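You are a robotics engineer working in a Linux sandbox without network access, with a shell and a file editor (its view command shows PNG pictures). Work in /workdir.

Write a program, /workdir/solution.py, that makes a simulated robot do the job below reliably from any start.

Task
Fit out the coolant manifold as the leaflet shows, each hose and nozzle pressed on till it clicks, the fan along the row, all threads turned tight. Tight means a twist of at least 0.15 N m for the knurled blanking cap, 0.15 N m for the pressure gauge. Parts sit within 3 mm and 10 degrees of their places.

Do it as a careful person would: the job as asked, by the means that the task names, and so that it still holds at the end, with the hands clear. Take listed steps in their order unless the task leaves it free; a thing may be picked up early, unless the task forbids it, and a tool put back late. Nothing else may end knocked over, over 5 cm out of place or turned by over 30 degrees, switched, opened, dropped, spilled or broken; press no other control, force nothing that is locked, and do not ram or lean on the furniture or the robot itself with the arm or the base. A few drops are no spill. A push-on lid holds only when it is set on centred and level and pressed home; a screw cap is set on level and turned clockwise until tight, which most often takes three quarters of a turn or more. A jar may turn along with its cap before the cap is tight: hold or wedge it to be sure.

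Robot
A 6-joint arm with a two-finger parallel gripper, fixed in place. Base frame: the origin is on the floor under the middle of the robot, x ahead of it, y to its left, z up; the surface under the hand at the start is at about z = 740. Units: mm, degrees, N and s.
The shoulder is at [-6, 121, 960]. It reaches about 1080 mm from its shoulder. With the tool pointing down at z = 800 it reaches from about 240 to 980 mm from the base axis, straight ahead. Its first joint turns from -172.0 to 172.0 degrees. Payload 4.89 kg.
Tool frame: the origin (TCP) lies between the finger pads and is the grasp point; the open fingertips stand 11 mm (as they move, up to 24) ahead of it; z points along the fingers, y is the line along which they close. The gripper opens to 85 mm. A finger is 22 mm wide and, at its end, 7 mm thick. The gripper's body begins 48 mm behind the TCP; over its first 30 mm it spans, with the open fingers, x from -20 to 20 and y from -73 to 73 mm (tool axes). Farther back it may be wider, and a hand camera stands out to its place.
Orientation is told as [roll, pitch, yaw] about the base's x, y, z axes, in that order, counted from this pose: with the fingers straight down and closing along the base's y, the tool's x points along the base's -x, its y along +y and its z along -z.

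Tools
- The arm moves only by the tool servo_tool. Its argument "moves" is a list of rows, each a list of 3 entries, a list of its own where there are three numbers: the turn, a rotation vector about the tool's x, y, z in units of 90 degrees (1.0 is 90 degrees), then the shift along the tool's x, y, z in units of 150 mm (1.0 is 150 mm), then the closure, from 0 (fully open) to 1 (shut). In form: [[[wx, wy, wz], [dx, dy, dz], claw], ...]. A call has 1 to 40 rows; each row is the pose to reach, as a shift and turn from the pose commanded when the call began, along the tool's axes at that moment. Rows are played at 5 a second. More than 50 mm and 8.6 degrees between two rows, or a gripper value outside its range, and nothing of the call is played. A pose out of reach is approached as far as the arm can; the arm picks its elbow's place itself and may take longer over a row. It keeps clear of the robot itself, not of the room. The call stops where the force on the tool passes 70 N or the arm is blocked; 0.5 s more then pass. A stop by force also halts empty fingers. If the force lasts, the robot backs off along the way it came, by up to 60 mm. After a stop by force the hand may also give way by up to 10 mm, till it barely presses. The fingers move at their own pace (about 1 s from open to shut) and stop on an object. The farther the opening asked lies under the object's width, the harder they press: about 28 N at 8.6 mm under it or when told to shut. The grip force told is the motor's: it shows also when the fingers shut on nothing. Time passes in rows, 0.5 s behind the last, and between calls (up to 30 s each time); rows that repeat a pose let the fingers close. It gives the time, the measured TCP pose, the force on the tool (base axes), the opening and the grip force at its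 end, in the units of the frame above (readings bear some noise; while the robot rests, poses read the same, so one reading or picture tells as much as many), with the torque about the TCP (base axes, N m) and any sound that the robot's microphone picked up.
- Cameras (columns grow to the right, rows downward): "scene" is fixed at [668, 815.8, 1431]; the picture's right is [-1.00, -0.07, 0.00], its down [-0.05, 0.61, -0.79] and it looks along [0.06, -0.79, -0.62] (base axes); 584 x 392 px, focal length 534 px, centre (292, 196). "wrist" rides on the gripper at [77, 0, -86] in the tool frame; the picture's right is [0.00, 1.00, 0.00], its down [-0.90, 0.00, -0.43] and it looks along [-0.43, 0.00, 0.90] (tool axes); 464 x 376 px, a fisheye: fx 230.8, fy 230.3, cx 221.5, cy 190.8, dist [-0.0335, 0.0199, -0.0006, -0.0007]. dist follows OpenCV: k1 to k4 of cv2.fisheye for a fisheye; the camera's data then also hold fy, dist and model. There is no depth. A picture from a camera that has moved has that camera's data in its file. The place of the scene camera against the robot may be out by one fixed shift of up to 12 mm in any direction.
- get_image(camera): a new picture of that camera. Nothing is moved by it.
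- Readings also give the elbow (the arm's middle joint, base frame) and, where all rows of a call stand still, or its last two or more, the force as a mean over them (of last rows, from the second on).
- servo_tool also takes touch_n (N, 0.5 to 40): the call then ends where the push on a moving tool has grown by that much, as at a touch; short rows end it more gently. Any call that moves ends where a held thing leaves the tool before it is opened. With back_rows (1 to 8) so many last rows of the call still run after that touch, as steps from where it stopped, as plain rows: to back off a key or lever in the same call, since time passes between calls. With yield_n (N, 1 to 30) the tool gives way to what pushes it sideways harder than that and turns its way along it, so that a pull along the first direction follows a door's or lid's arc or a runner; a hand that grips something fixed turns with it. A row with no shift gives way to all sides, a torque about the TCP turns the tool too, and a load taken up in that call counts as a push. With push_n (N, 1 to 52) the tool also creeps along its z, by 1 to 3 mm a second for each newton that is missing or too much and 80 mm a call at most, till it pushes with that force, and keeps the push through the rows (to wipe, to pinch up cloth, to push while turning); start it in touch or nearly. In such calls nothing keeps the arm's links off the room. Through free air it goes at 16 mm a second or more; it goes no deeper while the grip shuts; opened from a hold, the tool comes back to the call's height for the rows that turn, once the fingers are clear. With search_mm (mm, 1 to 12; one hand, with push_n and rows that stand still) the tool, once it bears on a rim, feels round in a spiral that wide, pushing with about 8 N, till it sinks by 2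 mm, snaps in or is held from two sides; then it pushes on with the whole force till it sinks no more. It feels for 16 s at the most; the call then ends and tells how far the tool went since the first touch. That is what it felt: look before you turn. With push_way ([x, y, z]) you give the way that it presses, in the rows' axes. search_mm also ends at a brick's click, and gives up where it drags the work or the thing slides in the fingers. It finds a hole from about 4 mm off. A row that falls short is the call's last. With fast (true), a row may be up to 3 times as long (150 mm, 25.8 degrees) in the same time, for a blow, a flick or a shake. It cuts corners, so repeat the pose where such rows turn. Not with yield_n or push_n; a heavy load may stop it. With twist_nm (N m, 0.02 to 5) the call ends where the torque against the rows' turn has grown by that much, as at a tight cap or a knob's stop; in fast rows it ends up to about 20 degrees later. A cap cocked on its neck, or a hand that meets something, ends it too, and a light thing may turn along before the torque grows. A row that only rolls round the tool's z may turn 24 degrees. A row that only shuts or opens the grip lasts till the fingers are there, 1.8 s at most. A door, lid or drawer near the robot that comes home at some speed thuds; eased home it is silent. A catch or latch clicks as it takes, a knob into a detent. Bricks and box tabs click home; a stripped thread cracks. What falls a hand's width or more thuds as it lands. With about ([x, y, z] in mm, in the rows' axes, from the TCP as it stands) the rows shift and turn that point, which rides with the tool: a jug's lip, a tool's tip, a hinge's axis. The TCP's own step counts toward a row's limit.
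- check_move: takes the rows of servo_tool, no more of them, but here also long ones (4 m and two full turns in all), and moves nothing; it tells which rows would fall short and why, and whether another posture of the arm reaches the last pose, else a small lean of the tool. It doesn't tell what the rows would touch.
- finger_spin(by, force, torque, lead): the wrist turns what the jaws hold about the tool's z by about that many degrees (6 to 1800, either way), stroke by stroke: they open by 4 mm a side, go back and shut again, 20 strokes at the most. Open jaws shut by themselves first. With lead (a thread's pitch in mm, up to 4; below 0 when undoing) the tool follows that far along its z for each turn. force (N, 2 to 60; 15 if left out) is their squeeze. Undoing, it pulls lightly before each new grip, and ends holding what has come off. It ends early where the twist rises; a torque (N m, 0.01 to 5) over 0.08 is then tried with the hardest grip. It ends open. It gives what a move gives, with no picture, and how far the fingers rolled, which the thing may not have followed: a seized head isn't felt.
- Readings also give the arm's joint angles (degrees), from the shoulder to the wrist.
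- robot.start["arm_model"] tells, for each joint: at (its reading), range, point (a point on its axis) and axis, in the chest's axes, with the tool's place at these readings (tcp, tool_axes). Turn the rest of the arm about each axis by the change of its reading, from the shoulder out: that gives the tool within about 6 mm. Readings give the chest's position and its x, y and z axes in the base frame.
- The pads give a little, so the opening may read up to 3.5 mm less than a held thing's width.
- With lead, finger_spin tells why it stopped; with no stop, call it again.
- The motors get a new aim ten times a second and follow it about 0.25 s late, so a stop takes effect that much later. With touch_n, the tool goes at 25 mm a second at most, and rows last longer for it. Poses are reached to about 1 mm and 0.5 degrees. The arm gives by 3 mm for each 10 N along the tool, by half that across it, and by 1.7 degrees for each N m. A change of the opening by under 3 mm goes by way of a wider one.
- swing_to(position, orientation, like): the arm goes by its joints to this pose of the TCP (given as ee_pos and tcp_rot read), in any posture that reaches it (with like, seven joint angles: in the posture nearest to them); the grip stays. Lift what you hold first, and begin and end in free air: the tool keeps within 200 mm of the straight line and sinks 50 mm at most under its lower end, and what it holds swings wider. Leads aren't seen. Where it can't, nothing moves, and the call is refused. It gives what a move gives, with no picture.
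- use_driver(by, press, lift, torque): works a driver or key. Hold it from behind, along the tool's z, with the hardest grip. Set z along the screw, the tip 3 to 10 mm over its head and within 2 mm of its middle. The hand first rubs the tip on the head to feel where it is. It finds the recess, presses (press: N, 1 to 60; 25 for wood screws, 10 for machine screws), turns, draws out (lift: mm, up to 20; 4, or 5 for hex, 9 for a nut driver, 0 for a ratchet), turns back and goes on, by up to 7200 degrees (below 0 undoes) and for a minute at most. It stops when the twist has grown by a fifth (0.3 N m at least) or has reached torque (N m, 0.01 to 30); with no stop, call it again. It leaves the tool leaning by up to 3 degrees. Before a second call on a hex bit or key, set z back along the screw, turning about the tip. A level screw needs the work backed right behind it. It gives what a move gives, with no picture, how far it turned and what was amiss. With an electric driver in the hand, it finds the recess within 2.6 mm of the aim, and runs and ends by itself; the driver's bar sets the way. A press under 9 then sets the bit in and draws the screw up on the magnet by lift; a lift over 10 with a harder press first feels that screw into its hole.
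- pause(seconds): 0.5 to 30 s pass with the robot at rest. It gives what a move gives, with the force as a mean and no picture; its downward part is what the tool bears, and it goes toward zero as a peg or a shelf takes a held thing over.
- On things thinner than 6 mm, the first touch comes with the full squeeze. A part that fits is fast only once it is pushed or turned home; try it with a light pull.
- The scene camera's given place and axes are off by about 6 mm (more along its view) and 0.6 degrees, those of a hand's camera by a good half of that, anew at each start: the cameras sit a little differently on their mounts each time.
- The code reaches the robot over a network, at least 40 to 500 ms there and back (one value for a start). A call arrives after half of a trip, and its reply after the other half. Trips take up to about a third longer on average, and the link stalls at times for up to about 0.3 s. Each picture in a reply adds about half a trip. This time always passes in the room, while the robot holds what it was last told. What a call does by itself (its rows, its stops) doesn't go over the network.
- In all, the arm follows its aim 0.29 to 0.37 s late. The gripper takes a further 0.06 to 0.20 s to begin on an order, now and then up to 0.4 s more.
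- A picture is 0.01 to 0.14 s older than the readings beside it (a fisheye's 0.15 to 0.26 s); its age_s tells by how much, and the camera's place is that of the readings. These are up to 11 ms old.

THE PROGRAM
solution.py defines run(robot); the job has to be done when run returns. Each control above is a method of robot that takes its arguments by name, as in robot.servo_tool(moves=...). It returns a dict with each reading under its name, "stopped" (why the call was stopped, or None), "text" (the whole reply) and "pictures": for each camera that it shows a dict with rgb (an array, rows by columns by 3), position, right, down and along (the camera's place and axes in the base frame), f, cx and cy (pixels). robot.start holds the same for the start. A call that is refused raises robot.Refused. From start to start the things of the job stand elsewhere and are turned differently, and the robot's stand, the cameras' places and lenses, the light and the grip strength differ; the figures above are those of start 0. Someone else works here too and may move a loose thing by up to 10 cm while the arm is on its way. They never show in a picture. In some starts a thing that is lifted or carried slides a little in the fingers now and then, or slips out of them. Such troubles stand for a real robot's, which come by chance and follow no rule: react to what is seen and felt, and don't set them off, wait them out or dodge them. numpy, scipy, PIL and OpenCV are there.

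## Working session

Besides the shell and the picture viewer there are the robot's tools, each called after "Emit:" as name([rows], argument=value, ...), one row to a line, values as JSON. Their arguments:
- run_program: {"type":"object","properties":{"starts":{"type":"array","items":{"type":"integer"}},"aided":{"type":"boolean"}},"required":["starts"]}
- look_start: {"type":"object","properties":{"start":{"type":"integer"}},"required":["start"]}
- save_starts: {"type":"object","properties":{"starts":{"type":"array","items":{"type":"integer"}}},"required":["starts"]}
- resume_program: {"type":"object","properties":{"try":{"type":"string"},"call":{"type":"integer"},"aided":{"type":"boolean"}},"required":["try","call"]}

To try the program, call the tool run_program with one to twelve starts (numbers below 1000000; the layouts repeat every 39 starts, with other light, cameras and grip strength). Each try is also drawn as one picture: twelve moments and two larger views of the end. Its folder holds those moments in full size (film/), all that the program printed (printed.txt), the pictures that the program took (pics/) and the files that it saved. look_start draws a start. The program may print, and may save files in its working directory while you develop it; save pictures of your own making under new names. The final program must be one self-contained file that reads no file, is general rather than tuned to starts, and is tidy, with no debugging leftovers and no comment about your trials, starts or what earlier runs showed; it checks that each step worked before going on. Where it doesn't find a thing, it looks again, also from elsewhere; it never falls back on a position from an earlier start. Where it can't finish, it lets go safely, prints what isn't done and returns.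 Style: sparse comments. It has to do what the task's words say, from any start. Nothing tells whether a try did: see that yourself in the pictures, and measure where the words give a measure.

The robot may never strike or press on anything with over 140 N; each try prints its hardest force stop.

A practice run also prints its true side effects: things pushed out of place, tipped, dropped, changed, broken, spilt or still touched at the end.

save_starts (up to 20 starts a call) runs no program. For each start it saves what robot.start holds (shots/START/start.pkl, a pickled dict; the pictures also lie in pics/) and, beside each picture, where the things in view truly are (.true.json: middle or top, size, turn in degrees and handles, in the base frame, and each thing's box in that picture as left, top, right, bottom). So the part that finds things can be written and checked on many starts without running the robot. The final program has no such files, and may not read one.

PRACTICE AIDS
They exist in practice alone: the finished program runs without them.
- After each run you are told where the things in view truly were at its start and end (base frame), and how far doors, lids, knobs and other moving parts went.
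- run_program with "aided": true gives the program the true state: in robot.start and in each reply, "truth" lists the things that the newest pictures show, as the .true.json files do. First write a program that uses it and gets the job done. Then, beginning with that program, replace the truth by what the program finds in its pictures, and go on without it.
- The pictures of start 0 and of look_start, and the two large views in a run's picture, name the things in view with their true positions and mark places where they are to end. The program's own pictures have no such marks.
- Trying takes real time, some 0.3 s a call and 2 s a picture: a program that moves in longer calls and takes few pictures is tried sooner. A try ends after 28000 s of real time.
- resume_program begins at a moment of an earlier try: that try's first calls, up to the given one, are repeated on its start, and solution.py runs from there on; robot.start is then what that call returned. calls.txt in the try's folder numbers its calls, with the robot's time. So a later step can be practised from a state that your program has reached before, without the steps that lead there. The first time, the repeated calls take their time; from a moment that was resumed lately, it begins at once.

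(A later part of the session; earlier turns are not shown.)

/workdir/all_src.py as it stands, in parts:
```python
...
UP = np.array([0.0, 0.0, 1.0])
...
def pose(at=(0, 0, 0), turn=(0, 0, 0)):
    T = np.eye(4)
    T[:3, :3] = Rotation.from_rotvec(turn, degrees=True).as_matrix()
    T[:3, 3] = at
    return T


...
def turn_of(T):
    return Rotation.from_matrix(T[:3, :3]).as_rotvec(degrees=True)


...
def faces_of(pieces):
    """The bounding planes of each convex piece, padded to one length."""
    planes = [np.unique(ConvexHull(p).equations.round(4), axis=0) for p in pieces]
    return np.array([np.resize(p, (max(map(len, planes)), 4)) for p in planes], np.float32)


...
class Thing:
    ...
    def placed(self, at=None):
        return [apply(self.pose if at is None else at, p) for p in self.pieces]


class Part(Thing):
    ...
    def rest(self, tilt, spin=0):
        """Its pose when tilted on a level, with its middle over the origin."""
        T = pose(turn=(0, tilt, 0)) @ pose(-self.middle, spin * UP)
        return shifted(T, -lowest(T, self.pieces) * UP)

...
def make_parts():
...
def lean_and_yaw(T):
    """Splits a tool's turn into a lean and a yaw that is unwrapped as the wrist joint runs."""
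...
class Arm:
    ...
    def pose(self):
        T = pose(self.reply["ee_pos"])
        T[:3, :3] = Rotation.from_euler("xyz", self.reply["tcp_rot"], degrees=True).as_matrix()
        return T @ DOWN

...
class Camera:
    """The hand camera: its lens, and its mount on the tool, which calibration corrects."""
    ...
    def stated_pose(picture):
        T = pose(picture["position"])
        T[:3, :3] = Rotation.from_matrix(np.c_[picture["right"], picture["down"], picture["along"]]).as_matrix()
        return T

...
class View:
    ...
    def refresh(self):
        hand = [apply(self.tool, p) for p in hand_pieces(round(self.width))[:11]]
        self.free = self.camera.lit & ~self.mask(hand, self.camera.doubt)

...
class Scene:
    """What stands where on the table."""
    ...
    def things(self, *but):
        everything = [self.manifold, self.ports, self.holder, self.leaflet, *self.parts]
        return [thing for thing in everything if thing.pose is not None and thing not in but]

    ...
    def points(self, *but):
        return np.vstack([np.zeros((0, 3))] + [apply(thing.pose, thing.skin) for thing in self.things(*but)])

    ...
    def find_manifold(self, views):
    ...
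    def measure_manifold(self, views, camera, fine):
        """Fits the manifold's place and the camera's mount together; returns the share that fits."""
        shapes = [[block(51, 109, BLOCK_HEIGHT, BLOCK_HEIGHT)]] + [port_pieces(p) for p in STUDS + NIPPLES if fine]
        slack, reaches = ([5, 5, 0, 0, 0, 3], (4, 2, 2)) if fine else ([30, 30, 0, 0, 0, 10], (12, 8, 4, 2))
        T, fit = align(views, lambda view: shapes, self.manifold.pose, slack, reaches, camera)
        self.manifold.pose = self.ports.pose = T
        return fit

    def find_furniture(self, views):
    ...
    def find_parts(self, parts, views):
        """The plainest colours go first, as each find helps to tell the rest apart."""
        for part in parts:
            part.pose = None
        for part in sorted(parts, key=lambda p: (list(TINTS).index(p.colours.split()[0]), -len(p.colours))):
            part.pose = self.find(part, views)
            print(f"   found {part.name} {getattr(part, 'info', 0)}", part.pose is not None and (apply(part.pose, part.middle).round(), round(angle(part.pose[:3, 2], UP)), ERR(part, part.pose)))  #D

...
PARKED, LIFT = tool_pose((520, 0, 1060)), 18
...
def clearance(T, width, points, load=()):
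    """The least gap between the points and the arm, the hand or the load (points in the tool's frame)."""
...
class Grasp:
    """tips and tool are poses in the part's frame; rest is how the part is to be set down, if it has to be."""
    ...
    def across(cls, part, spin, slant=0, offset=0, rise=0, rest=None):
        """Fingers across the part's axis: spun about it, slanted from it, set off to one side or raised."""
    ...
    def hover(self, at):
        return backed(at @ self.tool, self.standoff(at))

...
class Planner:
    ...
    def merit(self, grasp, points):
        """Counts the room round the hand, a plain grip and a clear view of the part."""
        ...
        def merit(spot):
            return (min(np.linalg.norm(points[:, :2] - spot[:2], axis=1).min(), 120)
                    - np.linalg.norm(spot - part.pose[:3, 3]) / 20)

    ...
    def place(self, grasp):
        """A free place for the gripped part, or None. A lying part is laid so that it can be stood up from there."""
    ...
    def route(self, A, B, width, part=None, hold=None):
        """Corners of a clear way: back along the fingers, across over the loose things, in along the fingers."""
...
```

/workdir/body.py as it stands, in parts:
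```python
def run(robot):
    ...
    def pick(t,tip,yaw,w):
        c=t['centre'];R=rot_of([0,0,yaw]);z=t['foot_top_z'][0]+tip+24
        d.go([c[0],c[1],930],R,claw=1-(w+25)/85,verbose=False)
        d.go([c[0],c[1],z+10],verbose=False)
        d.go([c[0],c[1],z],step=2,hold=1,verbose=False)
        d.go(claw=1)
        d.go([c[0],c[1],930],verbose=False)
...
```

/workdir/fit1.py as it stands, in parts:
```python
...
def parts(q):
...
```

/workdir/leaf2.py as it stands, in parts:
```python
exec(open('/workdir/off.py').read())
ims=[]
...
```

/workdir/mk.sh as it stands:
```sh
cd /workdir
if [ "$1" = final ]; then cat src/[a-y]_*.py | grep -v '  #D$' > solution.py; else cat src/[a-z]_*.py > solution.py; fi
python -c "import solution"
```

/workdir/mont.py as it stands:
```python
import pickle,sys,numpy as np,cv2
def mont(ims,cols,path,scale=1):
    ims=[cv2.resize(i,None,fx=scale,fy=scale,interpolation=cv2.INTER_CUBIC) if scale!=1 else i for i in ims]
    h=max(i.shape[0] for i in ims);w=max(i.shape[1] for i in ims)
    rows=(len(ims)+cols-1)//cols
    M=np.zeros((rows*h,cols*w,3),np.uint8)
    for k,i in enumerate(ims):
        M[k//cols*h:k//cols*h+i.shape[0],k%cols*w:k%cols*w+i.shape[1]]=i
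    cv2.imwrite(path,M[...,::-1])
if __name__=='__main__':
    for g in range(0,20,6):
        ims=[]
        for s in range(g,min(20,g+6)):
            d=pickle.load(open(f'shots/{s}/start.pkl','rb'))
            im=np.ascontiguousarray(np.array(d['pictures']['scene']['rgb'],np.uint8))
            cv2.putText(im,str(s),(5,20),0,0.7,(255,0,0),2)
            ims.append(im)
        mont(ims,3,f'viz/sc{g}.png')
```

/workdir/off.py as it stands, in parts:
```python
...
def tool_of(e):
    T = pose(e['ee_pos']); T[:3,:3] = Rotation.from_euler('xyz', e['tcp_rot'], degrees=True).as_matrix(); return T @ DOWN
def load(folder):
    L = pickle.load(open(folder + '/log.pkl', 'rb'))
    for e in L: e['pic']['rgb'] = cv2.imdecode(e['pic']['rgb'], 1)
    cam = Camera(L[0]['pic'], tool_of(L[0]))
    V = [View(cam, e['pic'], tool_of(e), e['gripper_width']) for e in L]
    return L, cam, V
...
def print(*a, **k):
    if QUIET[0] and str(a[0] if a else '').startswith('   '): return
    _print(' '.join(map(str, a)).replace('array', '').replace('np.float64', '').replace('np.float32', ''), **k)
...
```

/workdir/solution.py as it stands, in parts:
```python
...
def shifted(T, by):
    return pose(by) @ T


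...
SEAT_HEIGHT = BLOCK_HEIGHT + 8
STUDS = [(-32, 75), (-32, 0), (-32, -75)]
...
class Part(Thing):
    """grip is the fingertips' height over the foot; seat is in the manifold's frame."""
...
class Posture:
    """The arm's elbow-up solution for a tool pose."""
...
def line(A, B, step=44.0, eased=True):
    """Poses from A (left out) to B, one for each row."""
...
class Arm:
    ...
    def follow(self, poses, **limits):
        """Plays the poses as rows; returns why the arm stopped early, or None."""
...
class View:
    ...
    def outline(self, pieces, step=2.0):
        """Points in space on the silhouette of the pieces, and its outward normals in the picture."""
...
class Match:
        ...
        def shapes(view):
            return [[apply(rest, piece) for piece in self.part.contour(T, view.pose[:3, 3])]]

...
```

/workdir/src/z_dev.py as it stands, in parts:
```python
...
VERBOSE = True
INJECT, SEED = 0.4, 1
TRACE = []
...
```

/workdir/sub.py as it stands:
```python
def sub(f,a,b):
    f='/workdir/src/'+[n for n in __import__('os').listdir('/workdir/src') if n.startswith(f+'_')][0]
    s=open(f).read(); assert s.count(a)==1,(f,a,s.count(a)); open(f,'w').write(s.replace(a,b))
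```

View /workdir/viz/leaf2.png

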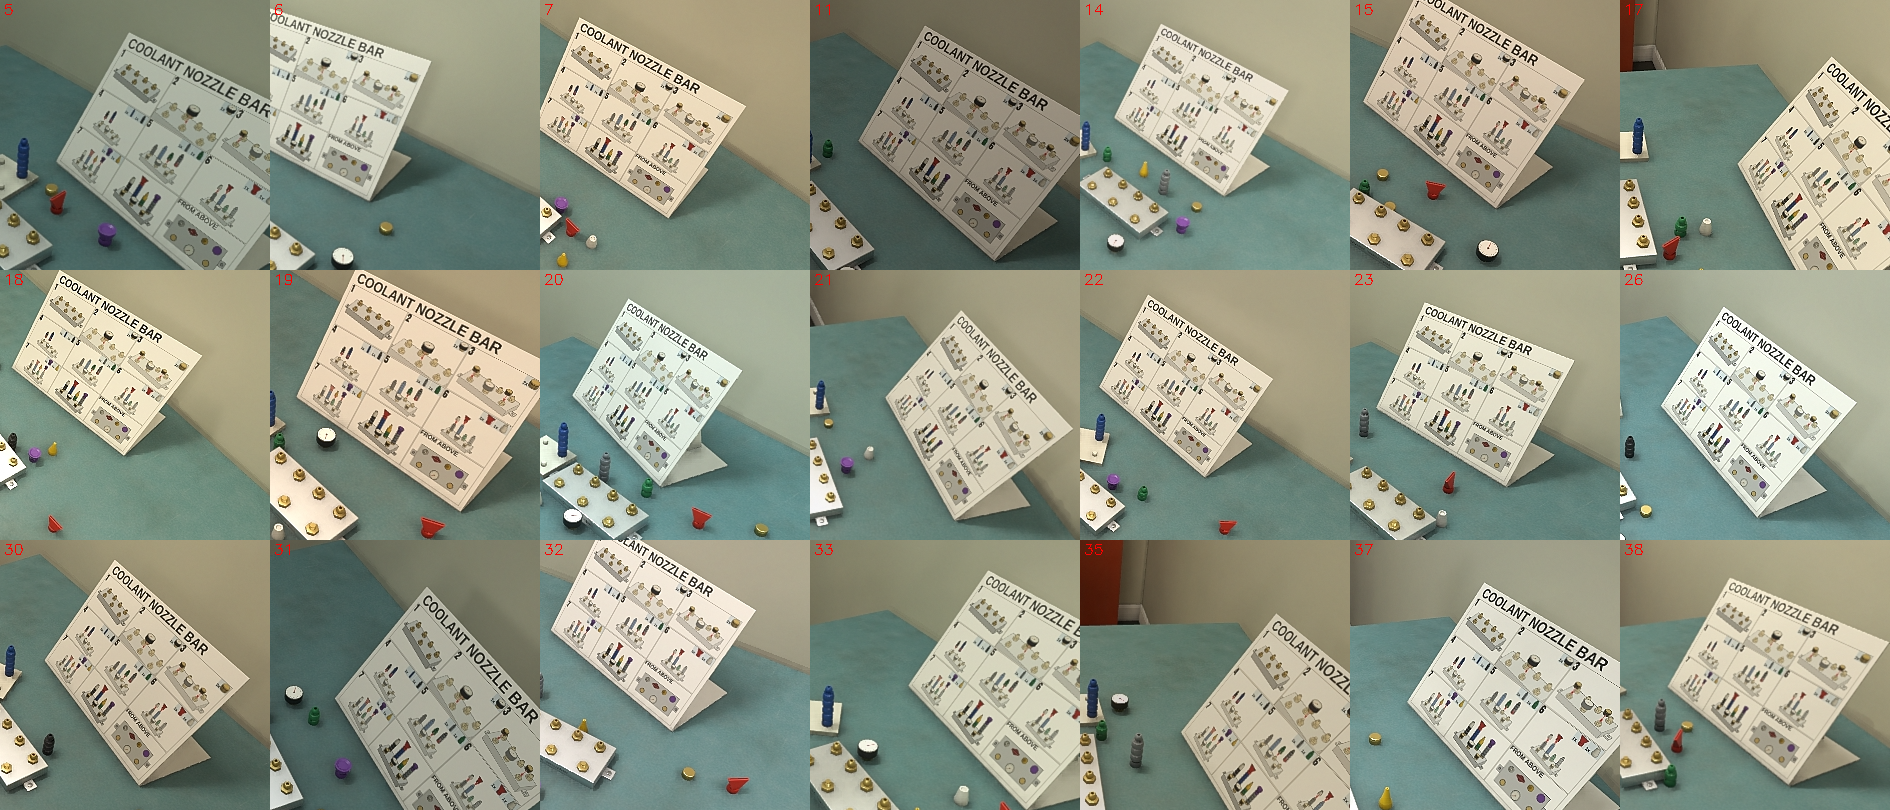

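```bash
cd /workdir && sed -i 's/^INJECT, SEED = 0.4, 1/INJECT, SEED = 0, 1/' src/z_dev.py && sh mk.sh final && wc solution.py && grep -n -E 'TAG|JOB|ERR|info|truth|open\(' solution.py; awk 'length>120{print FILENAME": "FNR": "$0}' solution.py; python -m pyflakes solution.py 2>&1 | head; python --version; grep -n 'print(' solution.py
```

```text
 1494  8466 70109 solution.py
solution.py: 196:     gauge = Part("pressure gauge", "black gloss grey white brass", [[(12.2, 0), (12.2, 11.5)], [(19.8, 11.5), (19.8, 29)]],
solution.py: 378:         stopped = self.follow(line(self.aim, near, 10, eased=False) + line(near, goal, 2, eased=False) + [goal], **limits)
solution.py: 582:     shapes(view) lists the groups of pieces to outline. slack bounds the shifts along and the turns about the pose's own axes; 0 holds one fixed.
solution.py: 1114:             return next((shifted(T, d * inward) for d in range(0, 200, 5) if Posture(shifted(T, d * inward)).in_reach), T)
python3.13: No module named pyflakes
Python 3.13.15
1393:            print(f"the {part.name} stands crooked")
1426:            print(trouble)
1454:                print(trouble)
1477:                print(trouble)
1492:            print(trouble)
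1494:    print("Not done: " + ", ".join(left) if left else "The manifold is fitted out.")
```

```bash
cd /workdir && cat > ed.py <<'EOF'
from sub import sub
sub('a','''    gauge = Part("pressure gauge", "black gloss grey white brass", [[(12.2, 0), (12.2, 11.5)], [(19.8, 11.5), (19.8, 29)]],
                 12, (*STUDS[1], SEAT_HEIGHT), screwed=True)''','''    gauge = Part("pressure gauge", "black gloss grey white brass",
                 [[(12.2, 0), (12.2, 11.5)], [(19.8, 11.5), (19.8, 29)]], 12, (*STUDS[1], SEAT_HEIGHT), screwed=True)''')
sub('b','''        stopped = self.follow(line(self.aim, near, 10, eased=False) + line(near, goal, 2, eased=False) + [goal], **limits)
''','''        poses = line(self.aim, near, 10, eased=False) + line(near, goal, 2, eased=False)
        stopped = self.follow(poses + [goal], **limits)
''')
sub('c','''    shapes(view) lists the groups of pieces to outline. slack bounds the shifts along and the turns about the pose's own axes; 0 holds one fixed.
''','''    shapes(view) lists the groups of pieces to outline.
    slack bounds the shifts along and the turns about the pose's own axes; 0 holds one fixed.
''')
sub('e','''            return next((shifted(T, d * inward) for d in range(0, 200, 5) if Posture(shifted(T, d * inward)).in_reach), T)
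''','''            drawn_in = (shifted(T, by * inward) for by in range(0, 200, 5))
            return next((P for P in drawn_in if Posture(P).in_reach), T)
''')
EOF
python ed.py && sh mk.sh final && awk 'length>120' solution.py; sed -n '300,310p;386,396p' solution.py
```

```text
        for a, b in self.limbs if len(points) else []:
            share = np.clip((points - a) @ (b - a) / ((b - a) @ (b - a)), 0, 1)
            least = min(least, np.linalg.norm(points - a - np.outer(share, b - a), axis=1).min())
        return least - 55


# ---------------------------------------------------------------- motion

def lean_and_yaw(T):
    """Splits a tool's turn into a lean and a yaw that is unwrapped as the wrist joint runs."""
    lean = lean_between(-UP, T[:3, 2])
        closure = float(np.clip(1 - width / FULL_WIDTH, 0, 1))
        if closure != self.closure:
            self.closure = closure
            self.follow([self.aim])


# ---------------------------------------------------------------- pictures

# Ranges of log brightness, log(red / green) and log(blue / green), counted from the table's.
TINTS = {
    "red": [(-3, 1), (0.65, 3), (-0.7, 0)],
```

Emit:
run_program(starts=[96,97,101,102,103,104])

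```text
start 96: the program ran to its end; ended at 1068 s after 333 calls; force stops 0; side effects: none; picture: runs/022_start96/film.png
truly, at the start (base frame, mm): three-link hose middle [855.0, -17.0, 770.0], turned 95.0 degrees; wide nozzle middle [711.0, -16.0, 755.0], turned 47.0 degrees; five-link hose middle [804.0, 254.0, 798.0], turned -81.0 degrees; fan nozzle middle [809.0, -257.0, 760.0], turned -84.0 degrees; two-link hose middle [635.0, 60.0, 762.0], turned 26.0 degrees; fine nozzle middle [937.0, -88.0, 762.0], turned 32.0 degrees; four-link hose middle [731.0, 192.0, 778.0], turned 161.0 degrees; bell nozzle middle [882.0, -79.0, 756.0], turned -120.0 degrees; knurled blanking cap middle [673.0, -235.0, 747.0], turned -56.0 degrees; knurled blanking cap middle [649.0, -144.0, 747.0], turned 120.0 degrees; pressure gauge middle [968.0, 256.0, 754.0], turned 139.0 degrees
truly, at the end (base frame, mm): three-link hose middle [820.0, 91.0, 804.0], turned 124.0 degrees; wide nozzle middle [820.0, 91.0, 838.0], turned 135.0 degrees; five-link hose middle [820.0, 37.0, 820.0], turned -82.0 degrees; fan nozzle middle [820.0, 37.0, 874.0], turned -90.0 degrees; two-link hose middle [820.0, -17.0, 796.0], turned 42.0 degrees; fine nozzle middle [820.0, -17.0, 828.0], turned 73.0 degrees; four-link hose middle [820.0, -71.0, 812.0], turned -151.0 degrees; bell nozzle middle [820.0, -71.0, 855.0], turned -64.0 degrees; knurled blanking cap middle [758.0, -65.0, 782.0], turned -20.0 degrees; knurled blanking cap middle [758.0, 85.0, 782.0], turned -179.0 degrees; pressure gauge middle [758.0, 10.0, 789.0], turned 160.0 degrees
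the three-link hose slid in the fingers
The manifold is fitted out.

start 97: the program ran to its end; ended at 1060 s after 290 calls; force stops 0; side effects: none; picture: runs/022_start97/film.png
truly, at the start (base frame, mm): three-link hose middle [764.0, 238.0, 770.0], turned 87.0 degrees; wide nozzle middle [714.0, -125.0, 755.0], turned 116.0 degrees; five-link hose middle [875.0, 89.0, 798.0], turned -86.0 degrees; fan nozzle middle [929.0, -291.0, 760.0], turned -60.0 degrees; two-link hose middle [851.0, 30.0, 762.0], turned 8.0 degrees; fine nozzle middle [620.0, -196.0, 762.0], turned 55.0 degrees; four-link hose middle [688.0, -78.0, 778.0], turned -116.0 degrees; bell nozzle middle [846.0, -355.0, 756.0], turned 26.0 degrees; knurled blanking cap middle [639.0, -15.0, 747.0], turned -11.0 degrees; knurled blanking cap middle [615.0, 119.0, 747.0], turned -153.0 degrees; pressure gauge middle [935.0, -19.0, 754.0], turned -12.0 degrees
truly, at the end (base frame, mm): three-link hose middle [820.0, -9.0, 804.0], turned 92.0 degrees; wide nozzle middle [820.0, -9.0, 838.0], turned -155.0 degrees; five-link hose middle [820.0, -63.0, 820.0], turned -69.0 degrees; fan nozzle middle [820.0, -63.0, 874.0], turned -90.0 degrees; two-link hose middle [820.0, -117.0, 796.0], turned -152.0 degrees; fine nozzle middle [820.0, -117.0, 828.0], turned 120.0 degrees; four-link hose middle [820.0, -171.0, 812.0], turned -81.0 degrees; bell nozzle middle [820.0, -171.0, 855.0], turned 65.0 degrees; knurled blanking cap middle [758.0, -165.0, 782.0], turned 20.0 degrees; knurled blanking cap middle [758.0, -15.0, 782.0], turned -118.0 degrees; pressure gauge middle [758.0, -90.0, 789.0], turned -32.0 degrees
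The manifold is fitted out.

start 101: the program ran to its end; ended at 1205 s after 383 calls; force stops 0; side effects: none; picture: runs/022_start101/film.png
truly, at the start (base frame, mm): three-link hose middle [765.0, 158.0, 770.0], turned 98.0 degrees; wide nozzle middle [961.0, -146.0, 755.0], turned 7.0 degrees; five-link hose middle [922.0, 145.0, 798.0], turned -87.0 degrees; fan nozzle middle [1051.0, -82.0, 760.0], turned 18.0 degrees; two-link hose middle [719.0, 48.0, 762.0], turned -144.0 degrees; fine nozzle middle [793.0, -29.0, 762.0], turned -79.0 degrees; four-link hose middle [1041.0, 195.0, 778.0], turned 168.0 degrees; bell nozzle middle [744.0, -172.0, 756.0], turned -144.0 degrees; knurled blanking cap middle [770.0, 94.0, 747.0], turned -174.0 degrees; knurled blanking cap middle [710.0, -95.0, 747.0], turned 73.0 degrees; pressure gauge middle [942.0, -255.0, 754.0], turned 73.0 degrees
truly, at the end (base frame, mm): three-link hose middle [920.0, 41.0, 804.0], turned 88.0 degrees; wide nozzle middle [920.0, 41.0, 838.0], turned 110.0 degrees; five-link hose middle [920.0, -13.0, 820.0], turned -74.0 degrees; fan nozzle middle [920.0, -13.0, 874.0], turned 89.0 degrees; two-link hose middle [920.0, -67.0, 796.0], turned -140.0 degrees; fine nozzle middle [920.0, -67.0, 828.0], turned -4.0 degrees; four-link hose middle [920.0, -121.0, 812.0], turned -147.0 degrees; bell nozzle middle [920.0, -121.0, 855.0], turned -115.0 degrees; knurled blanking cap middle [858.0, 35.0, 782.0], turned -151.0 degrees; knurled blanking cap middle [858.0, -115.0, 782.0], turned 91.0 degrees; pressure gauge middle [858.0, -40.0, 789.0], turned 128.0 degrees
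the arm stopped: out of reach
the pressure gauge did not go on its stud
The manifold is fitted out.

start 102: the program ran to its end; ended at 1032 s after 306 calls; force stops 0; side effects: none; picture: runs/022_start102/film.png
truly, at the start (base frame, mm): three-link hose middle [581.0, -52.0, 770.0], turned 81.0 degrees; wide nozzle middle [591.0, -105.0, 755.0], turned 163.0 degrees; five-link hose middle [857.0, 104.0, 798.0], turned -108.0 degrees; fan nozzle middle [710.0, -195.0, 760.0], turned -122.0 degrees; two-link hose middle [731.0, 205.0, 762.0], turned -88.0 degrees; fine nozzle middle [687.0, -349.0, 762.0], turned -2.0 degrees; four-link hose middle [925.0, 34.0, 778.0], turned 26.0 degrees; bell nozzle middle [854.0, -306.0, 756.0], turned -120.0 degrees; knurled blanking cap middle [861.0, -212.0, 747.0], turned 81.0 degrees; knurled blanking cap middle [607.0, -32.0, 747.0], turned -33.0 degrees; pressure gauge middle [953.0, -58.0, 754.0], turned -167.0 degrees; hose holder middle [837.0, 142.0, 751.0], turned -108.0 degrees
truly, at the end (base frame, mm): three-link hose middle [820.0, -9.0, 804.0], turned 132.0 degrees; wide nozzle middle [820.0, -9.0, 838.0], turned -158.0 degrees; five-link hose middle [820.0, -63.0, 820.0], turned -90.0 degrees; fan nozzle middle [820.0, -63.0, 874.0], turned -91.0 degrees; two-link hose middle [820.0, -117.0, 796.0], turned -94.0 degrees; fine nozzle middle [820.0, -117.0, 828.0], turned 78.0 degrees; four-link hose middle [820.0, -171.0, 812.0], turned 45.0 degrees; bell nozzle middle [820.0, -171.0, 855.0], turned -80.0 degrees; knurled blanking cap middle [758.0, -15.0, 782.0], turned -173.0 degrees; knurled blanking cap middle [758.0, -165.0, 782.0], turned -37.0 degrees; pressure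 gauge middle [758.0, -90.0, 789.0], turned -123.0 degrees
no longer in its place: wide nozzle
no longer in its place: wide nozzle
The manifold is fitted out.

start 103: the program ran to its end; ended at 4781 s after 868 calls; force stops 0; side effects: none; picture: runs/022_start103/film.png
truly, at the start (base frame, mm): three-link hose middle [975.0, 128.0, 770.0], turned 77.0 degrees; wide nozzle middle [741.0, -37.0, 755.0], turned 29.0 degrees; five-link hose middle [921.0, 315.0, 798.0], turned -67.0 degrees; fan nozzle middle [969.0, -8.0, 760.0], turned -135.0 degrees; two-link hose middle [643.0, 66.0, 762.0], turned 59.0 degrees; fine nozzle middle [924.0, 50.0, 762.0], turned -172.0 degrees; four-link hose middle [744.0, 81.0, 778.0], turned -65.0 degrees; bell nozzle middle [945.0, -102.0, 756.0], turned -179.0 degrees; knurled blanking cap middle [755.0, -153.0, 747.0], turned -151.0 degrees; knurled blanking cap middle [812.0, -118.0, 747.0], turned 0.0 degrees; pressure gauge middle [713.0, 151.0, 754.0], turned -154.0 degrees; hose holder middle [882.0, 330.0, 751.0], turned -67.0 degrees
truly, at the end (base frame, mm): three-link hose middle [870.0, 141.0, 804.0], turned 63.0 degrees; wide nozzle middle [870.0, 141.0, 838.0], turned 79.0 degrees; five-link hose middle [921.0, 315.0, 798.0], turned -67.0 degrees; fan nozzle middle [969.0, -8.0, 760.0], turned -135.0 degrees; two-link hose middle [870.0, 33.0, 796.0], turned 73.0 degrees; fine nozzle middle [870.0, 32.0, 828.0], turned -102.0 degrees; four-link hose middle [870.0, -21.0, 812.0], turned 30.0 degrees; bell nozzle middle [870.0, -21.0, 855.0], turned -127.0 degrees; knurled blanking cap middle [808.0, -15.0, 782.0], turned -106.0 degrees; knurled blanking cap middle [808.0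, 135.0, 782.0], turned 54.0 degrees; pressure gauge middle [808.0, 60.0, 789.0], turned -89.0 degrees
se cannot be gripped
the five-link hose cannot be gripped
the five-link hose cannot be gripped
the five-link hose cannot be gripped
the five-link hose cannot be gripped
the five-link hose cannot be gripped
the five-link hose cannot be gripped
the five-link hose cannot be gripped
the five-link hose cannot be gripped
the five-link hose cannot be gripped
the five-link hose cannot be gripped
the five-link hose cannot be gripped
the five-link hose cannot be gripped
the five-link hose cannot be gripped
the five-link hose cannot be gripped
the five-link hose cannot be gripped
the five-link hose cannot be gripped
the five-link hose cannot be gripped
the five-link hose cannot be gripped
the five-link hose cannot be gripped
the five-link hose cannot be gripped
the five-link hose cannot be gripped
the five-link hose cannot be gripped
the five-link hose cannot be gripped
the five-link hose cannot be gripped
the five-link hose cannot be gripped
the five-link hose cannot be gripped
the five-link hose cannot be gripped
the five-link hose cannot be gripped
the five-link hose cannot be gripped
the five-link hose cannot be gripped
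the five-link hose cannot be gripped
the five-link hose cannot be gripped
the five-link hose cannot be gripped
the five-link hose cannot be gripped
the five-link hose cannot be gripped
the five-link hose cannot be gripped
the five-link hose cannot be gripped
the five-link hose cannot be gripped
the five-link hose cannot be gripped
the five-link hose cannot be gripped
the five-link hose cannot be gripped
the five-link hose cannot be gripped
the five-link hose cannot be gripped
the five-link hose cannot be gripped
the five-link hose cannot be gripped
the five-link hose cannot be gripped
the five-link hose cannot be gripped
the five-link hose cannot be gripped
the five-link hose cannot be gripped
the five-link hose cannot be gripped
the five-link hose cannot be gripped
the five-link hose cannot be gripped
the five-link hose cannot be gripped
the five-link hose cannot be gripped
the five-link hose cannot be gripped
the five-link hose cannot be gripped
the five-link hose cannot be gripped
the five-link hose cannot be gripped
the five-link hose cannot be gripped
the five-link hose cannot be gripped
the five-link hose cannot be gripped
the five-link hose cannot be gripped
the five-link hose cannot be gripped
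the five-link hose cannot be gripped
the five-link hose cannot be gripped
the five-link hose cannot be gripped
Not done: five-link hose, fan nozzle

start 104: the program ran to its end; ended at 1151 s after 382 calls; force stops 0; side effects: none; picture: runs/022_start104/film.png
truly, at the start (base frame, mm): three-link hose middle [895.0, 3.0, 770.0], turned 162.0 degrees; wide nozzle middle [885.0, 87.0, 755.0], turned -14.0 degrees; five-link hose middle [921.0, 170.0, 798.0], turned -108.0 degrees; fan nozzle middle [563.0, -61.0, 760.0], turned 69.0 degrees; two-link hose middle [597.0, 77.0, 762.0], turned 77.0 degrees; fine nozzle middle [805.0, -306.0, 762.0], turned -68.0 degrees; four-link hose middle [794.0, 275.0, 778.0], turned 58.0 degrees; bell nozzle middle [865.0, -304.0, 756.0], turned 14.0 degrees; knurled blanking cap middle [852.0, -175.0, 747.0], turned 70.0 degrees; knurled blanking cap middle [697.0, -332.0, 747.0], turned -33.0 degrees; pressure gauge middle [757.0, -233.0, 754.0], turned 33.0 degrees
truly, at the end (base frame, mm): three-link hose middle [820.0, 41.0, 804.0], turned -173.0 degrees; wide nozzle middle [820.0, 41.0, 838.0], turned 47.0 degrees; five-link hose middle [820.0, -13.0, 820.0], turned -110.0 degrees; fan nozzle middle [820.0, -13.0, 874.0], turned 90.0 degrees; two-link hose middle [820.0, -67.0, 796.0], turned 89.0 degrees; fine nozzle middle [820.0, -67.0, 828.0], turned 8.0 degrees; four-link hose middle [820.0, -121.0, 812.0], turned 42.0 degrees; bell nozzle middle [820.0, -121.0, 855.0], turned 33.0 degrees; knurled blanking cap middle [758.0, 35.0, 782.0], turned 52.0 degrees; knurled blanking cap middle [758.0, -115.0, 782.0], turned 0.0 degrees; pressure gauge middle [758.0, -40.0, 789.0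], turned 95.0 degrees
the right blanking cap is not as it was
the pressure gauge slid in the fingers
the five-link hose slid in the fingers
the fine nozzle left the fingers
The manifold is fitted out.
```

View /workdir/runs/022_start103/film.png

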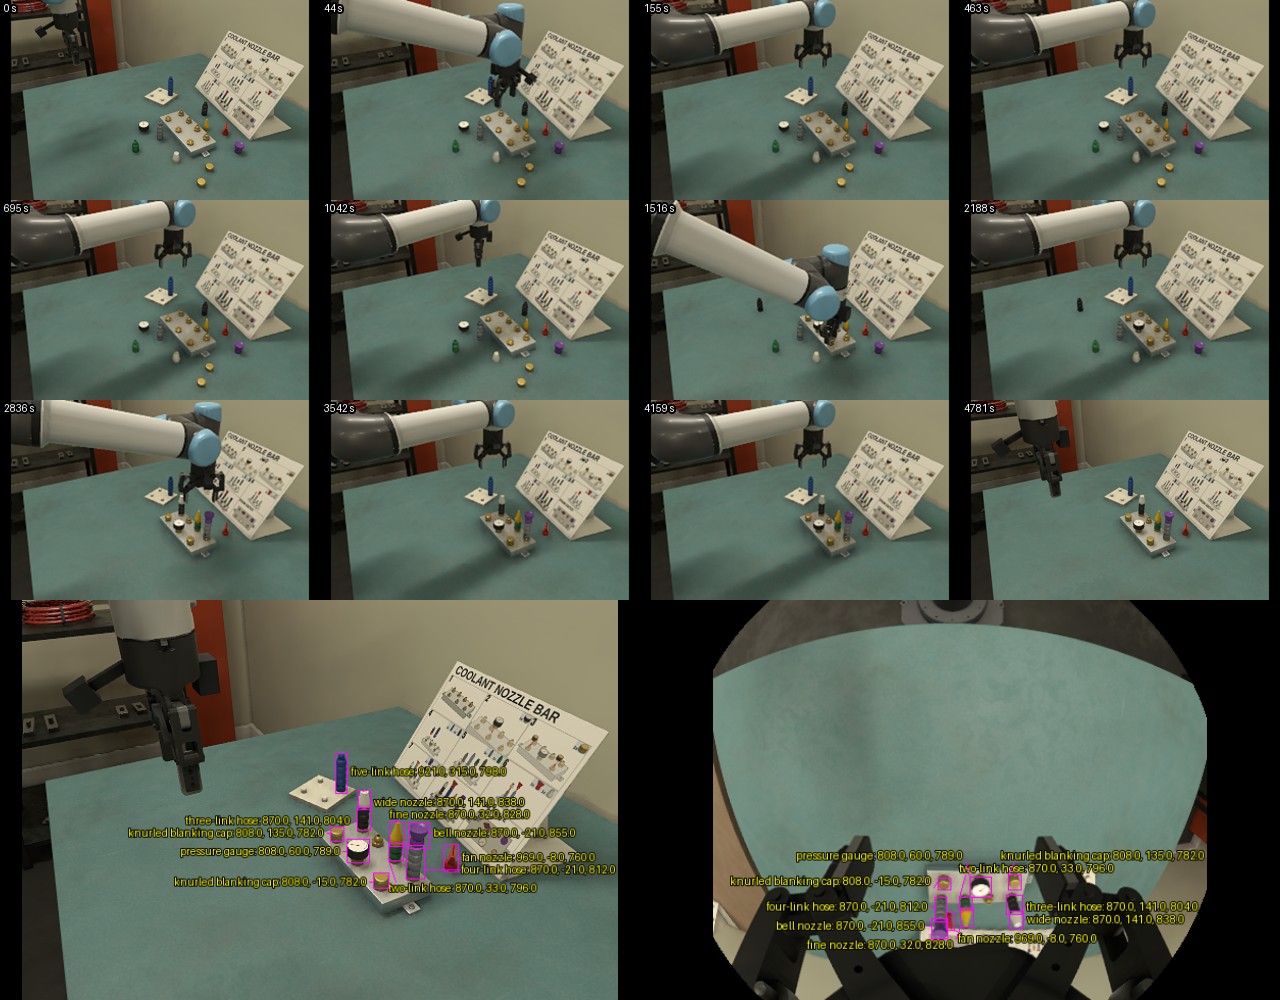

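```bash
cd /workdir && uniq -c runs/022_start103/printed.txt | head; head -50 runs/022_start103/calls.txt | cut -c1-200; cat runs/022_start103/pics/002_wrist.json; ls runs/022_start103/pics | wc -l
```

```text
     25 the five-link hose cannot be gripped
      1 the right blanking cap left the fingers
     75 the five-link hose cannot be gripped
      1 Not done: five-link hose, fan nozzle
1 3.8 s servo_tool
2 4.0 s get_image
3 11.8 s servo_tool
4 12.0 s get_image
5 16.9 s servo_tool
6 17.1 s get_image
7 22.5 s servo_tool
8 22.6 s get_image
9 27.8 s servo_tool
10 28.0 s get_image
11 31.6 s servo_tool
12 31.8 s get_image
13 38.1 s servo_tool
14 38.3 s get_image
15 44.2 s servo_tool
16 44.4 s get_image
17 69.6 s servo_tool
18 69.8 s get_image
19 75.7 s servo_tool
20 75.9 s get_image
21 81.8 s servo_tool
22 82.0 s get_image
23 116.4 s servo_tool
24 116.6 s get_image
25 119.9 s servo_tool
26 120.1 s get_image
27 123.4 s servo_tool
28 123.6 s get_image
29 155.0 s servo_tool
30 155.2 s get_image
31 158.5 s servo_tool
32 158.7 s get_image
33 162.0 s servo_tool
34 162.1 s get_image
35 193.6 s servo_tool
36 193.7 s get_image
37 197.1 s servo_tool
38 197.2 s get_image
39 200.5 s servo_tool
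40 200.7 s get_image
41 232.2 s servo_tool
42 232.3 s get_image
43 235.7 s servo_tool
44 235.8 s get_image
45 239.1 s servo_tool
46 239.3 s get_image
47 270.7 s servo_tool
48 270.9 s get_image
49 274.2 s servo_tool
50 274.4 s get_image
{"position": [583.2, 0.2, 1123.0], "right": [-0.0031, 1.0, -0.0007], "down": [0.7612, 0.0028, 0.6485], "along": [0.6485, 0.0014, -0.7612], "f": 230.8, "cx": 221.5, "cy": 190.8, "fy": 230.3, "dist": [-0.0335, 0.0199, -0.0006, -0.0007], "model": "fisheye", "age_s": 0.211}768
```

```bash
cd /workdir && cat > t10.py <<'EOF'
exec(open('/workdir/off.py').read())
import json
for s in range(39):
    th=json.load(open(f'shots/{s}/pics/000_scene.true.json'))['things']+json.load(open(f'shots/{s}/pics/000_wrist.true.json'))['things']
    out=[]; seen=set()
    P={p.name:p for p in make_parts()}
    for t in th:
        n=t['name'].replace('knurled','left')
        if n not in P or (n,tuple(t['centre'])) in seen: continue
        seen.add((n,tuple(t['centre'])))
        p=P[n]; T=pose((*t['centre'][:2],t['foot_top_z'][0])); g=Grasp.across(p,0)
        best=min(Posture(shifted(T@Grasp.across(p,sp).tool,20*UP)).span for sp in (0,))
        if best>790: out.append((n,t['centre'],round(best)))
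    print(s,out)
EOF
python t10.py | grep -v '\[\]'
```

```text
0 [('fan nozzle', [982.0, -47.0, 760.0], 816)]
2 [('three-link hose', [929.0, 244.0, 770.0], 797), ('bell nozzle', [944.0, -184.0, 756.0], 797)]
3 [('five-link hose', [960.0, 297.0, 798.0], 845), ('fine nozzle', [960.0, -124.0, 762.0], 801)]
4 [('left blanking cap', [975.0, 243.0, 747.0], 840)]
5 [('bell nozzle', [941.0, -180.0, 756.0], 793)]
6 [('three-link hose', [893.0, 380.0, 770.0], 810), ('left blanking cap', [1002.0, -94.0, 747.0], 840)]
8 [('five-link hose', [919.0, 249.0, 798.0], 792), ('fan nozzle', [975.0, -218.0, 760.0], 834), ('four-link hose', [965.0, -42.0, 778.0], 800)]
10 [('five-link hose', [978.0, 144.0, 798.0], 827)]
11 [('bell nozzle', [916.0, -322.0, 756.0], 809)]
13 [('fine nozzle', [952.0, 147.0, 762.0], 797)]
14 [('fine nozzle', [966.0, -50.0, 762.0], 800), ('four-link hose', [955.0, -128.0, 778.0], 798), ('left blanking cap', [973.0, -223.0, 747.0], 833)]
17 [('wide nozzle', [1004.0, -31.0, 755.0], 838), ('fine nozzle', [956.0, -159.0, 762.0], 803)]
18 [('pressure gauge', [968.0, 256.0, 754.0], 837)]
19 [('fan nozzle', [929.0, -291.0, 760.0], 809)]
20 [('fan nozzle', [921.0, -366.0, 760.0], 829), ('left blanking cap', [1004.0, -456.0, 747.0], 942)]
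21 [('wide nozzle', [1009.0, 48.0, 755.0], 843), ('five-link hose', [932.0, 241.0, 798.0], 802), ('fine nozzle', [940.0, -319.0, 762.0], 829), ('four-link hose', [884.0, 370.0, 752.0], 797), ('left blanking cap', [941.0, 177.0, 747.0], 792)]
22 [('five-link hose', [960.0, 4.0, 798.0], 798), ('fan nozzle', [980.0, -398.0, 760.0], 896)]
23 [('wide nozzle', [961.0, -146.0, 755.0], 806), ('fan nozzle', [1051.0, -82.0, 760.0], 888), ('four-link hose', [1041.0, 195.0, 778.0], 895), ('pressure gauge', [942.0, -255.0, 754.0], 812)]
25 [('three-link hose', [975.0, 128.0, 770.0], 818), ('five-link hose', [921.0, 315.0, 798.0], 814), ('fan nozzle', [969.0, -8.0, 760.0], 802)]
29 [('wide nozzle', [884.0, -410.0, 755.0], 813), ('fan nozzle', [957.0, -127.0, 760.0], 799)]
30 [('fine nozzle', [857.0, -469.0, 762.0], 818), ('left blanking cap', [941.0, -479.0, 747.0], 896)]
31 [('bell nozzle', [941.0, -163.0, 756.0], 790)]
32 [('fan nozzle', [897.0, -385.0, 760.0], 814)]
33 [('wide nozzle', [967.0, -144.0, 755.0], 811), ('fan nozzle', [991.0, -221.0, 760.0], 850)]
34 [('three-link hose', [964.0, 259.0, 770.0], 835), ('fine nozzle', [983.0, -112.0, 762.0], 823)]
35 [('four-link hose', [968.0, 50.0, 778.0], 804), ('pressure gauge', [960.0, 239.0, 754.0], 825)]
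36 [('wide nozzle', [925.0, -409.0, 755.0], 850), ('bell nozzle', [1019.0, -44.0, 756.0], 855), ('left blanking cap', [900.0, -346.0, 747.0], 802), ('pressure gauge', [1080.0, -116.0, 754.0], 921)]
37 [('four-link hose', [892.0, 418.0, 778.0], 825), ('left blanking cap', [930.0, 247.0, 747.0], 797)]
38 [('fine nozzle', [912.0, -295.0, 762.0], 795)]
```

Emit:
save_starts(starts=[101,103])

```text
shots/101: start.pkl, pics/000_scene.true.json, pics/000_wrist.true.json
shots/103: start.pkl, pics/000_scene.true.json, pics/000_wrist.true.json
```

```bash
cd /workdir && cat >> off.py <<'EOF'
def final_views(folder, upto=None):
    """Views of a run of the final build, from its pics folder."""
    import json
    fs = sorted(glob.glob(folder + '/pics/*_wrist.json'), key=lambda f: int(f.split('/')[-1].split('_')[0]))[:upto]
    P = []
    for f in fs:
        c = json.load(open(f)); c['rgb'] = cv2.imread(f[:-4] + 'png')[..., ::-1]; c['n'] = int(f.split('/')[-1].split('_')[0]); P.append(c)
    st = pickle.load(open('/workdir/shots/%s/start.pkl' % folder.split('start')[1], 'rb'))
    cam = Camera(P[0], tool_of(st))
    V = [View(cam, c, Camera.stated_pose(c) @ np.linalg.inv(cam.stated), 85) for c in P]
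    for v, c in zip(V, P): v.n = c['n']
    return cam, V
def final_survey(folder):
    cam, V = final_views(folder, 12); sc = Scene()
    sc.find_manifold(V[1:2]); sc.measure_manifold(V[1:6], cam, False); sc.find_furniture(V[1:6]); cam.doubt = 4
    for v in V: v.refresh()
    sc.measure_manifold(V[1:9], cam, True); sc.find_parts(sc.parts, V[1:9])
    return sc, cam, V
EOF
cat > t11.py <<'EOF'
exec(open('/workdir/off.py').read())
sc,cam,V=final_survey('runs/022_start103')
pickle.dump(({t.name:t.pose for t in sc.things()},cam.mount),open('s103.pkl','wb'))
for t in sc.things(): print(t.name,t.pose[:3,3].round(1),turn_of(t.pose).round())
p=sc.parts[3]; pl=Planner(sc,cam); pts=sc.points(p)
opts=[]
for spin,slant,rise in product(range(0,360,30),(0,15,25,35),(0,47)):
    g=Grasp.across(p,spin,slant,0,rise,p.rest(0,-spin)); m=pl.merit(g,pts)
    if m>-99: opts.append((round(m-slant/8,1),spin,slant,rise,g.width,round(Posture(p.pose@g.tool).span),g))
for o in sorted(opts,key=lambda o:-o[0])[:16]:
    g=o[-1]; place=pl.place(g); hold=np.linalg.inv(g.tool); load=[faces_of(p.placed(hold))]
    rising=[shifted(p.pose@g.tool,s*LIFT*UP) for s in (.33,.67,1)]
    print(o[:-1],place is not None,[round(clearance(T,g.width,pts,load),1) for T in rising],bool(pl.route(PARKED,g.hover(p.pose),85)),place is not None and bool(pl.route(rising[-1],shifted(place@g.tool,LIFT*UP),g.width,p,hold)))
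EOF
export OMP_NUM_THREADS=1; python t11.py
```

```text
manifold [838.8  60.5 740. ] [ 0.  0. -0.]
ports [838.8  60.5 740. ] [ 0.  0. -0.]
hose holder [880.4 330.6 740. ] [ 0.  0. 23.]
leaflet [1050.  142.  740.] [ 0.  0. -8.]
pressure gauge [711.7 151.8 740. ] [ 0.  0. 20.]
left blanking cap [ 810.7 -117.3  740. ] [ 0.  0. 15.]
right blanking cap [ 753.7 -152.7  740. ] [0. 0. 7.]
five-link hose [920.3 315.6 752. ] [0. 0. 8.]
three-link hose [973.8 128.4 740. ] [ 0.  0. 30.]
four-link hose [743.3  81.5 740. ] [0. 0. 4.]
two-link hose [641.6  66.7 740. ] [  0.   0. -11.]
fan nozzle [968.2  -7.8 740. ] [  0.   0. 136.]
wide nozzle [739.5 -36.3 740. ] [0. 0. 5.]
bell nozzle [ 943.5 -101.4  740. ] [0. 0. 0.]
fine nozzle [923.4  50.4 740. ] [ 0.  0. 34.]
((9.9), 0, 15, 0, 23, 747) True [-4.1, 2.1, 8.0] True True
((9.9), 30, 15, 0, 23, 748) True [-4.1, 2.1, 8.0] True True
((9.9), 60, 15, 0, 23, 767) True [-4.1, 2.1, 8.0] True True
((9.9), 90, 15, 0, 23, 799) True [-4.1, 2.1, 8.0] True True
((9.9), 300, 15, 0, 23, 792) True [-4.1, 2.1, 8.0] True True
((9.9), 330, 15, 0, 23, 763) True [-4.1, 2.1, 8.0] True True
((8.7), 0, 25, 0, 23, 709) True [-4.1, 2.1, 8.0] True True
((8.7), 30, 25, 0, 23, 711) True [-4.1, 2.1, 8.0] True True
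((8.7), 60, 25, 0, 23, 740) True [-4.1, 2.1, 8.0] True True
((8.7), 90, 25, 0, 23, 793) True [-4.1, 2.1, 8.0] True True
((8.7), 300, 25, 0, 23, 782) True [-4.1, 2.1, 8.0] True True
((8.7), 330, 25, 0, 23, 735) True [-4.1, 2.1, 8.0] True True
((7.4), 0, 35, 0, 23, 680) True [-4.1, 2.1, 8.0] True True
((7.4), 30, 35, 0, 23, 680) True [-4.1, 2.1, 8.0] True True
((7.4), 60, 35, 0, 23, 718) True [-4.1, 2.1, 8.0] True True
((7.4), 90, 35, 0, 23, 789) True [-4.1, 2.1, 8.0] True True
```

```bash
cd /workdir && cat > t12.py <<'EOF'
exec(open('/workdir/off.py').read())
cam,V=final_views(sys.argv[1]); a,b=int(sys.argv[2]),int(sys.argv[3])
for v in V[a:b]: print(v.n,v.tool[:3,3].round(1),lean_and_yaw(v.tool).round(),round(Posture(v.tool).span))
EOF
python t12.py runs/022_start101 10 55; sed -n 20,130p runs/022_start101/calls.txt | awk '{printf "%s:%s:%s ",$1,$2,substr($4,1,3)}'
```

```text
28 [879.3 -40.2 955.1] [ -0. -15.  -0.] 680
31 [878.1 -39.9 955.5] [  -0.    0. -120.] 748
34 [ 927.5 -257.1  817.6] [  2. -15.   9.] 744
38 [ 939.7 -255.   776.3] [  3. -15.  10.] 752
49 [ 798.5 -371.8  925.9] [-0. -0. 88.] 745
52 [ 749.8 -300.3  926.4] [ -0.  -0. -22.] 673
54 [ 834.4 -280.   926.1] [  -0.    0. -132.] 742
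58 [1009.9  159.3  866.5] [ 19. -16.  49.] 787
66 [986.7  98.8 897.7] [ 17. -10.  61.] 792
69 [933.7 221.7 897.5] [ -5. -20. -14.] 735
71 [954.5 264.4 898. ] [-12. -16. -39.] 793
74 [994.2 193.8 866.6] [  1. -25.   2.] 756
77 [1035.4  195.4  781. ] [ -0. -25.  -1.] 794
88 [794.3 412.4 926.7] [ -0.  -0. -86.] 760
91 [750.2 338.3 926. ] [ 0. -0. 24.] 687
93 [835.6 322.4 926.4] [ -0.  -0. 134.] 758
97 [1015.5  -83.2  830.4] [   2.  -25. -176.] 758
101 [1044.1  -80.8  768. ] [   1.  -25. -177.] 785
111 [ 674.9 -241.6  927.3] [  -0.   -0. -134.] 584
114 [ 590.8 -259.6  926.2] [  0.  -0. -24.] 517
116 [ 636.2 -331.9  926.2] [-0. -0. 87.] 588
118 [ 799.7 -319.6  815.3] [ 0. -0. 23.] 702
123 [ 799.7 -320.   774.5] [-0. -0. 23.] 695
125 [ 799.7 -320.   774.3] [-0. -0. 23.] 695
128 [857.9 -40.  842.4] [ 0. -0. 80.] 697
141 [ 755.1 -412.1  926.8] [ 0.  0. 85.] 728
143 [ 712.  -337.8  926.4] [  0.   0. -25.] 657
145 [ 796.  -322.4  925.8] [  -0.    0. -135.] 723
149 [ 759.  -362.2  814.6] [ 0.  0. 26.] 684
152 [ 759.4 -361.5  774.2] [ 0.  0. 28.] 679
154 [ 759.4 -361.5  774.4] [ 0.  0. 28.] 679
157 [856.9 -39.4 843. ] [ 0.  0. 79.] 700
171 [878.5 -39.6 954.5] [  -0.   -0. -120.] 746
173 [879.5 -40.4 955.5] [  0. -15.   0.] 680
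175 [879.5 -39.3 955.1] [ -0.  -0. 120.] 747
178 [769.3  94.8 802.9] [-0.  0. 60.] 609
181 [770.1  94.5 767.5] [-0.  0. 64.] 607
183 [770.   94.5 767.6] [-0.  0. 64.] 606
186 [857.7  34.3 836.4] [-0.  0. 83.] 697
198 [878.3 -39.4 955.3] [  -0.    0. -120.] 747
200 [879.9 -40.4 955.2] [ -0. -15.  -0.] 682
202 [879.7 -38.9 955.1] [ -0.   0. 120.] 750
204 [709.3 -94.3 803.9] [-0. -0. 43.] 548
208 [710.6 -94.3 767.2] [-0. -0. 47.] 546
210 [710.6 -94.3 767.4] [-0. -0. 47.] 546
20:76.4:get 21:82.2:ser 22:82.4:get 23:96.0:ser 24:96.2:get 25:98.2:ser 26:101.6:ser 27:101.8:get 28:104.2:ser 29:106.0:ser 30:109.5:ser 31:113.9:ser 32:115.2:ser 33:116.8:ser 34:118.4:ser 35:122.7:ser 36:122.9:get 37:128.0:ser 38:128.2:get 39:133.3:ser 40:133.4:get 41:146.8:ser 42:149.7:ser 43:150.0:get 44:152.2:ser 45:157.9:ser 46:159.1:ser 47:161.2:ser 48:163.0:ser 49:165.2:ser 50:165.4:get 51:170.1:ser 52:170.2:get 53:172.9:ser 54:173.1:get 55:181.2:ser 56:181.4:get 57:183.5:ser 58:189.2:ser 59:189.3:get 60:191.1:ser 61:192.9:ser 62:198.5:ser 63:202.7:ser 64:204.0:ser 65:206.1:ser 66:207.9:ser 67:212.8:ser 68:213.0:get 69:218.1:ser 70:218.2:get 71:223.3:ser 72:223.5:get 73:235.5:ser 74:243.0:ser 75:243.2:get 76:245.4:ser 77:249.9:ser 78:250.1:get 79:251.7:ser 80:253.4:ser 81:259.5:ser 82:263.4:ser 83:265.1:ser 84:267.1:ser 85:268.8:ser 86:272.4:ser 87:272.5:get 88:277.6:ser 89:277.8:get 90:282.9:ser 91:283.0:get 92:290.3:ser 93:290.5:get 94:292.4:ser 95:295.5:ser 96:296.9:ser 97:297.1:get 98:298.9:ser 99:299.1:get 100:301.1:ser 101:305.9:ser 102:306.0:get 103:308.5:ser 104:311.1:ser 105:312.5:ser 106:314.3:ser 107:319.1:ser 108:323.1:ser 109:324.5:ser 110:326.0:ser 111:327.6:ser 112:330.9:ser 113:331.1:get 114:336.2:ser 115:336.4:get 116:341.5:ser 117:341.7:get 118:349.1:ser 119:350.4:ser 120:350.6:get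 121:352.6:ser 122:355.9:ser 123:356.1:get 124:357.9:ser 125:358.2:get 126:360.2:ser 127:364.7:ser 128:364.9:get 129:367.3:ser 130:368.6:ser 
```

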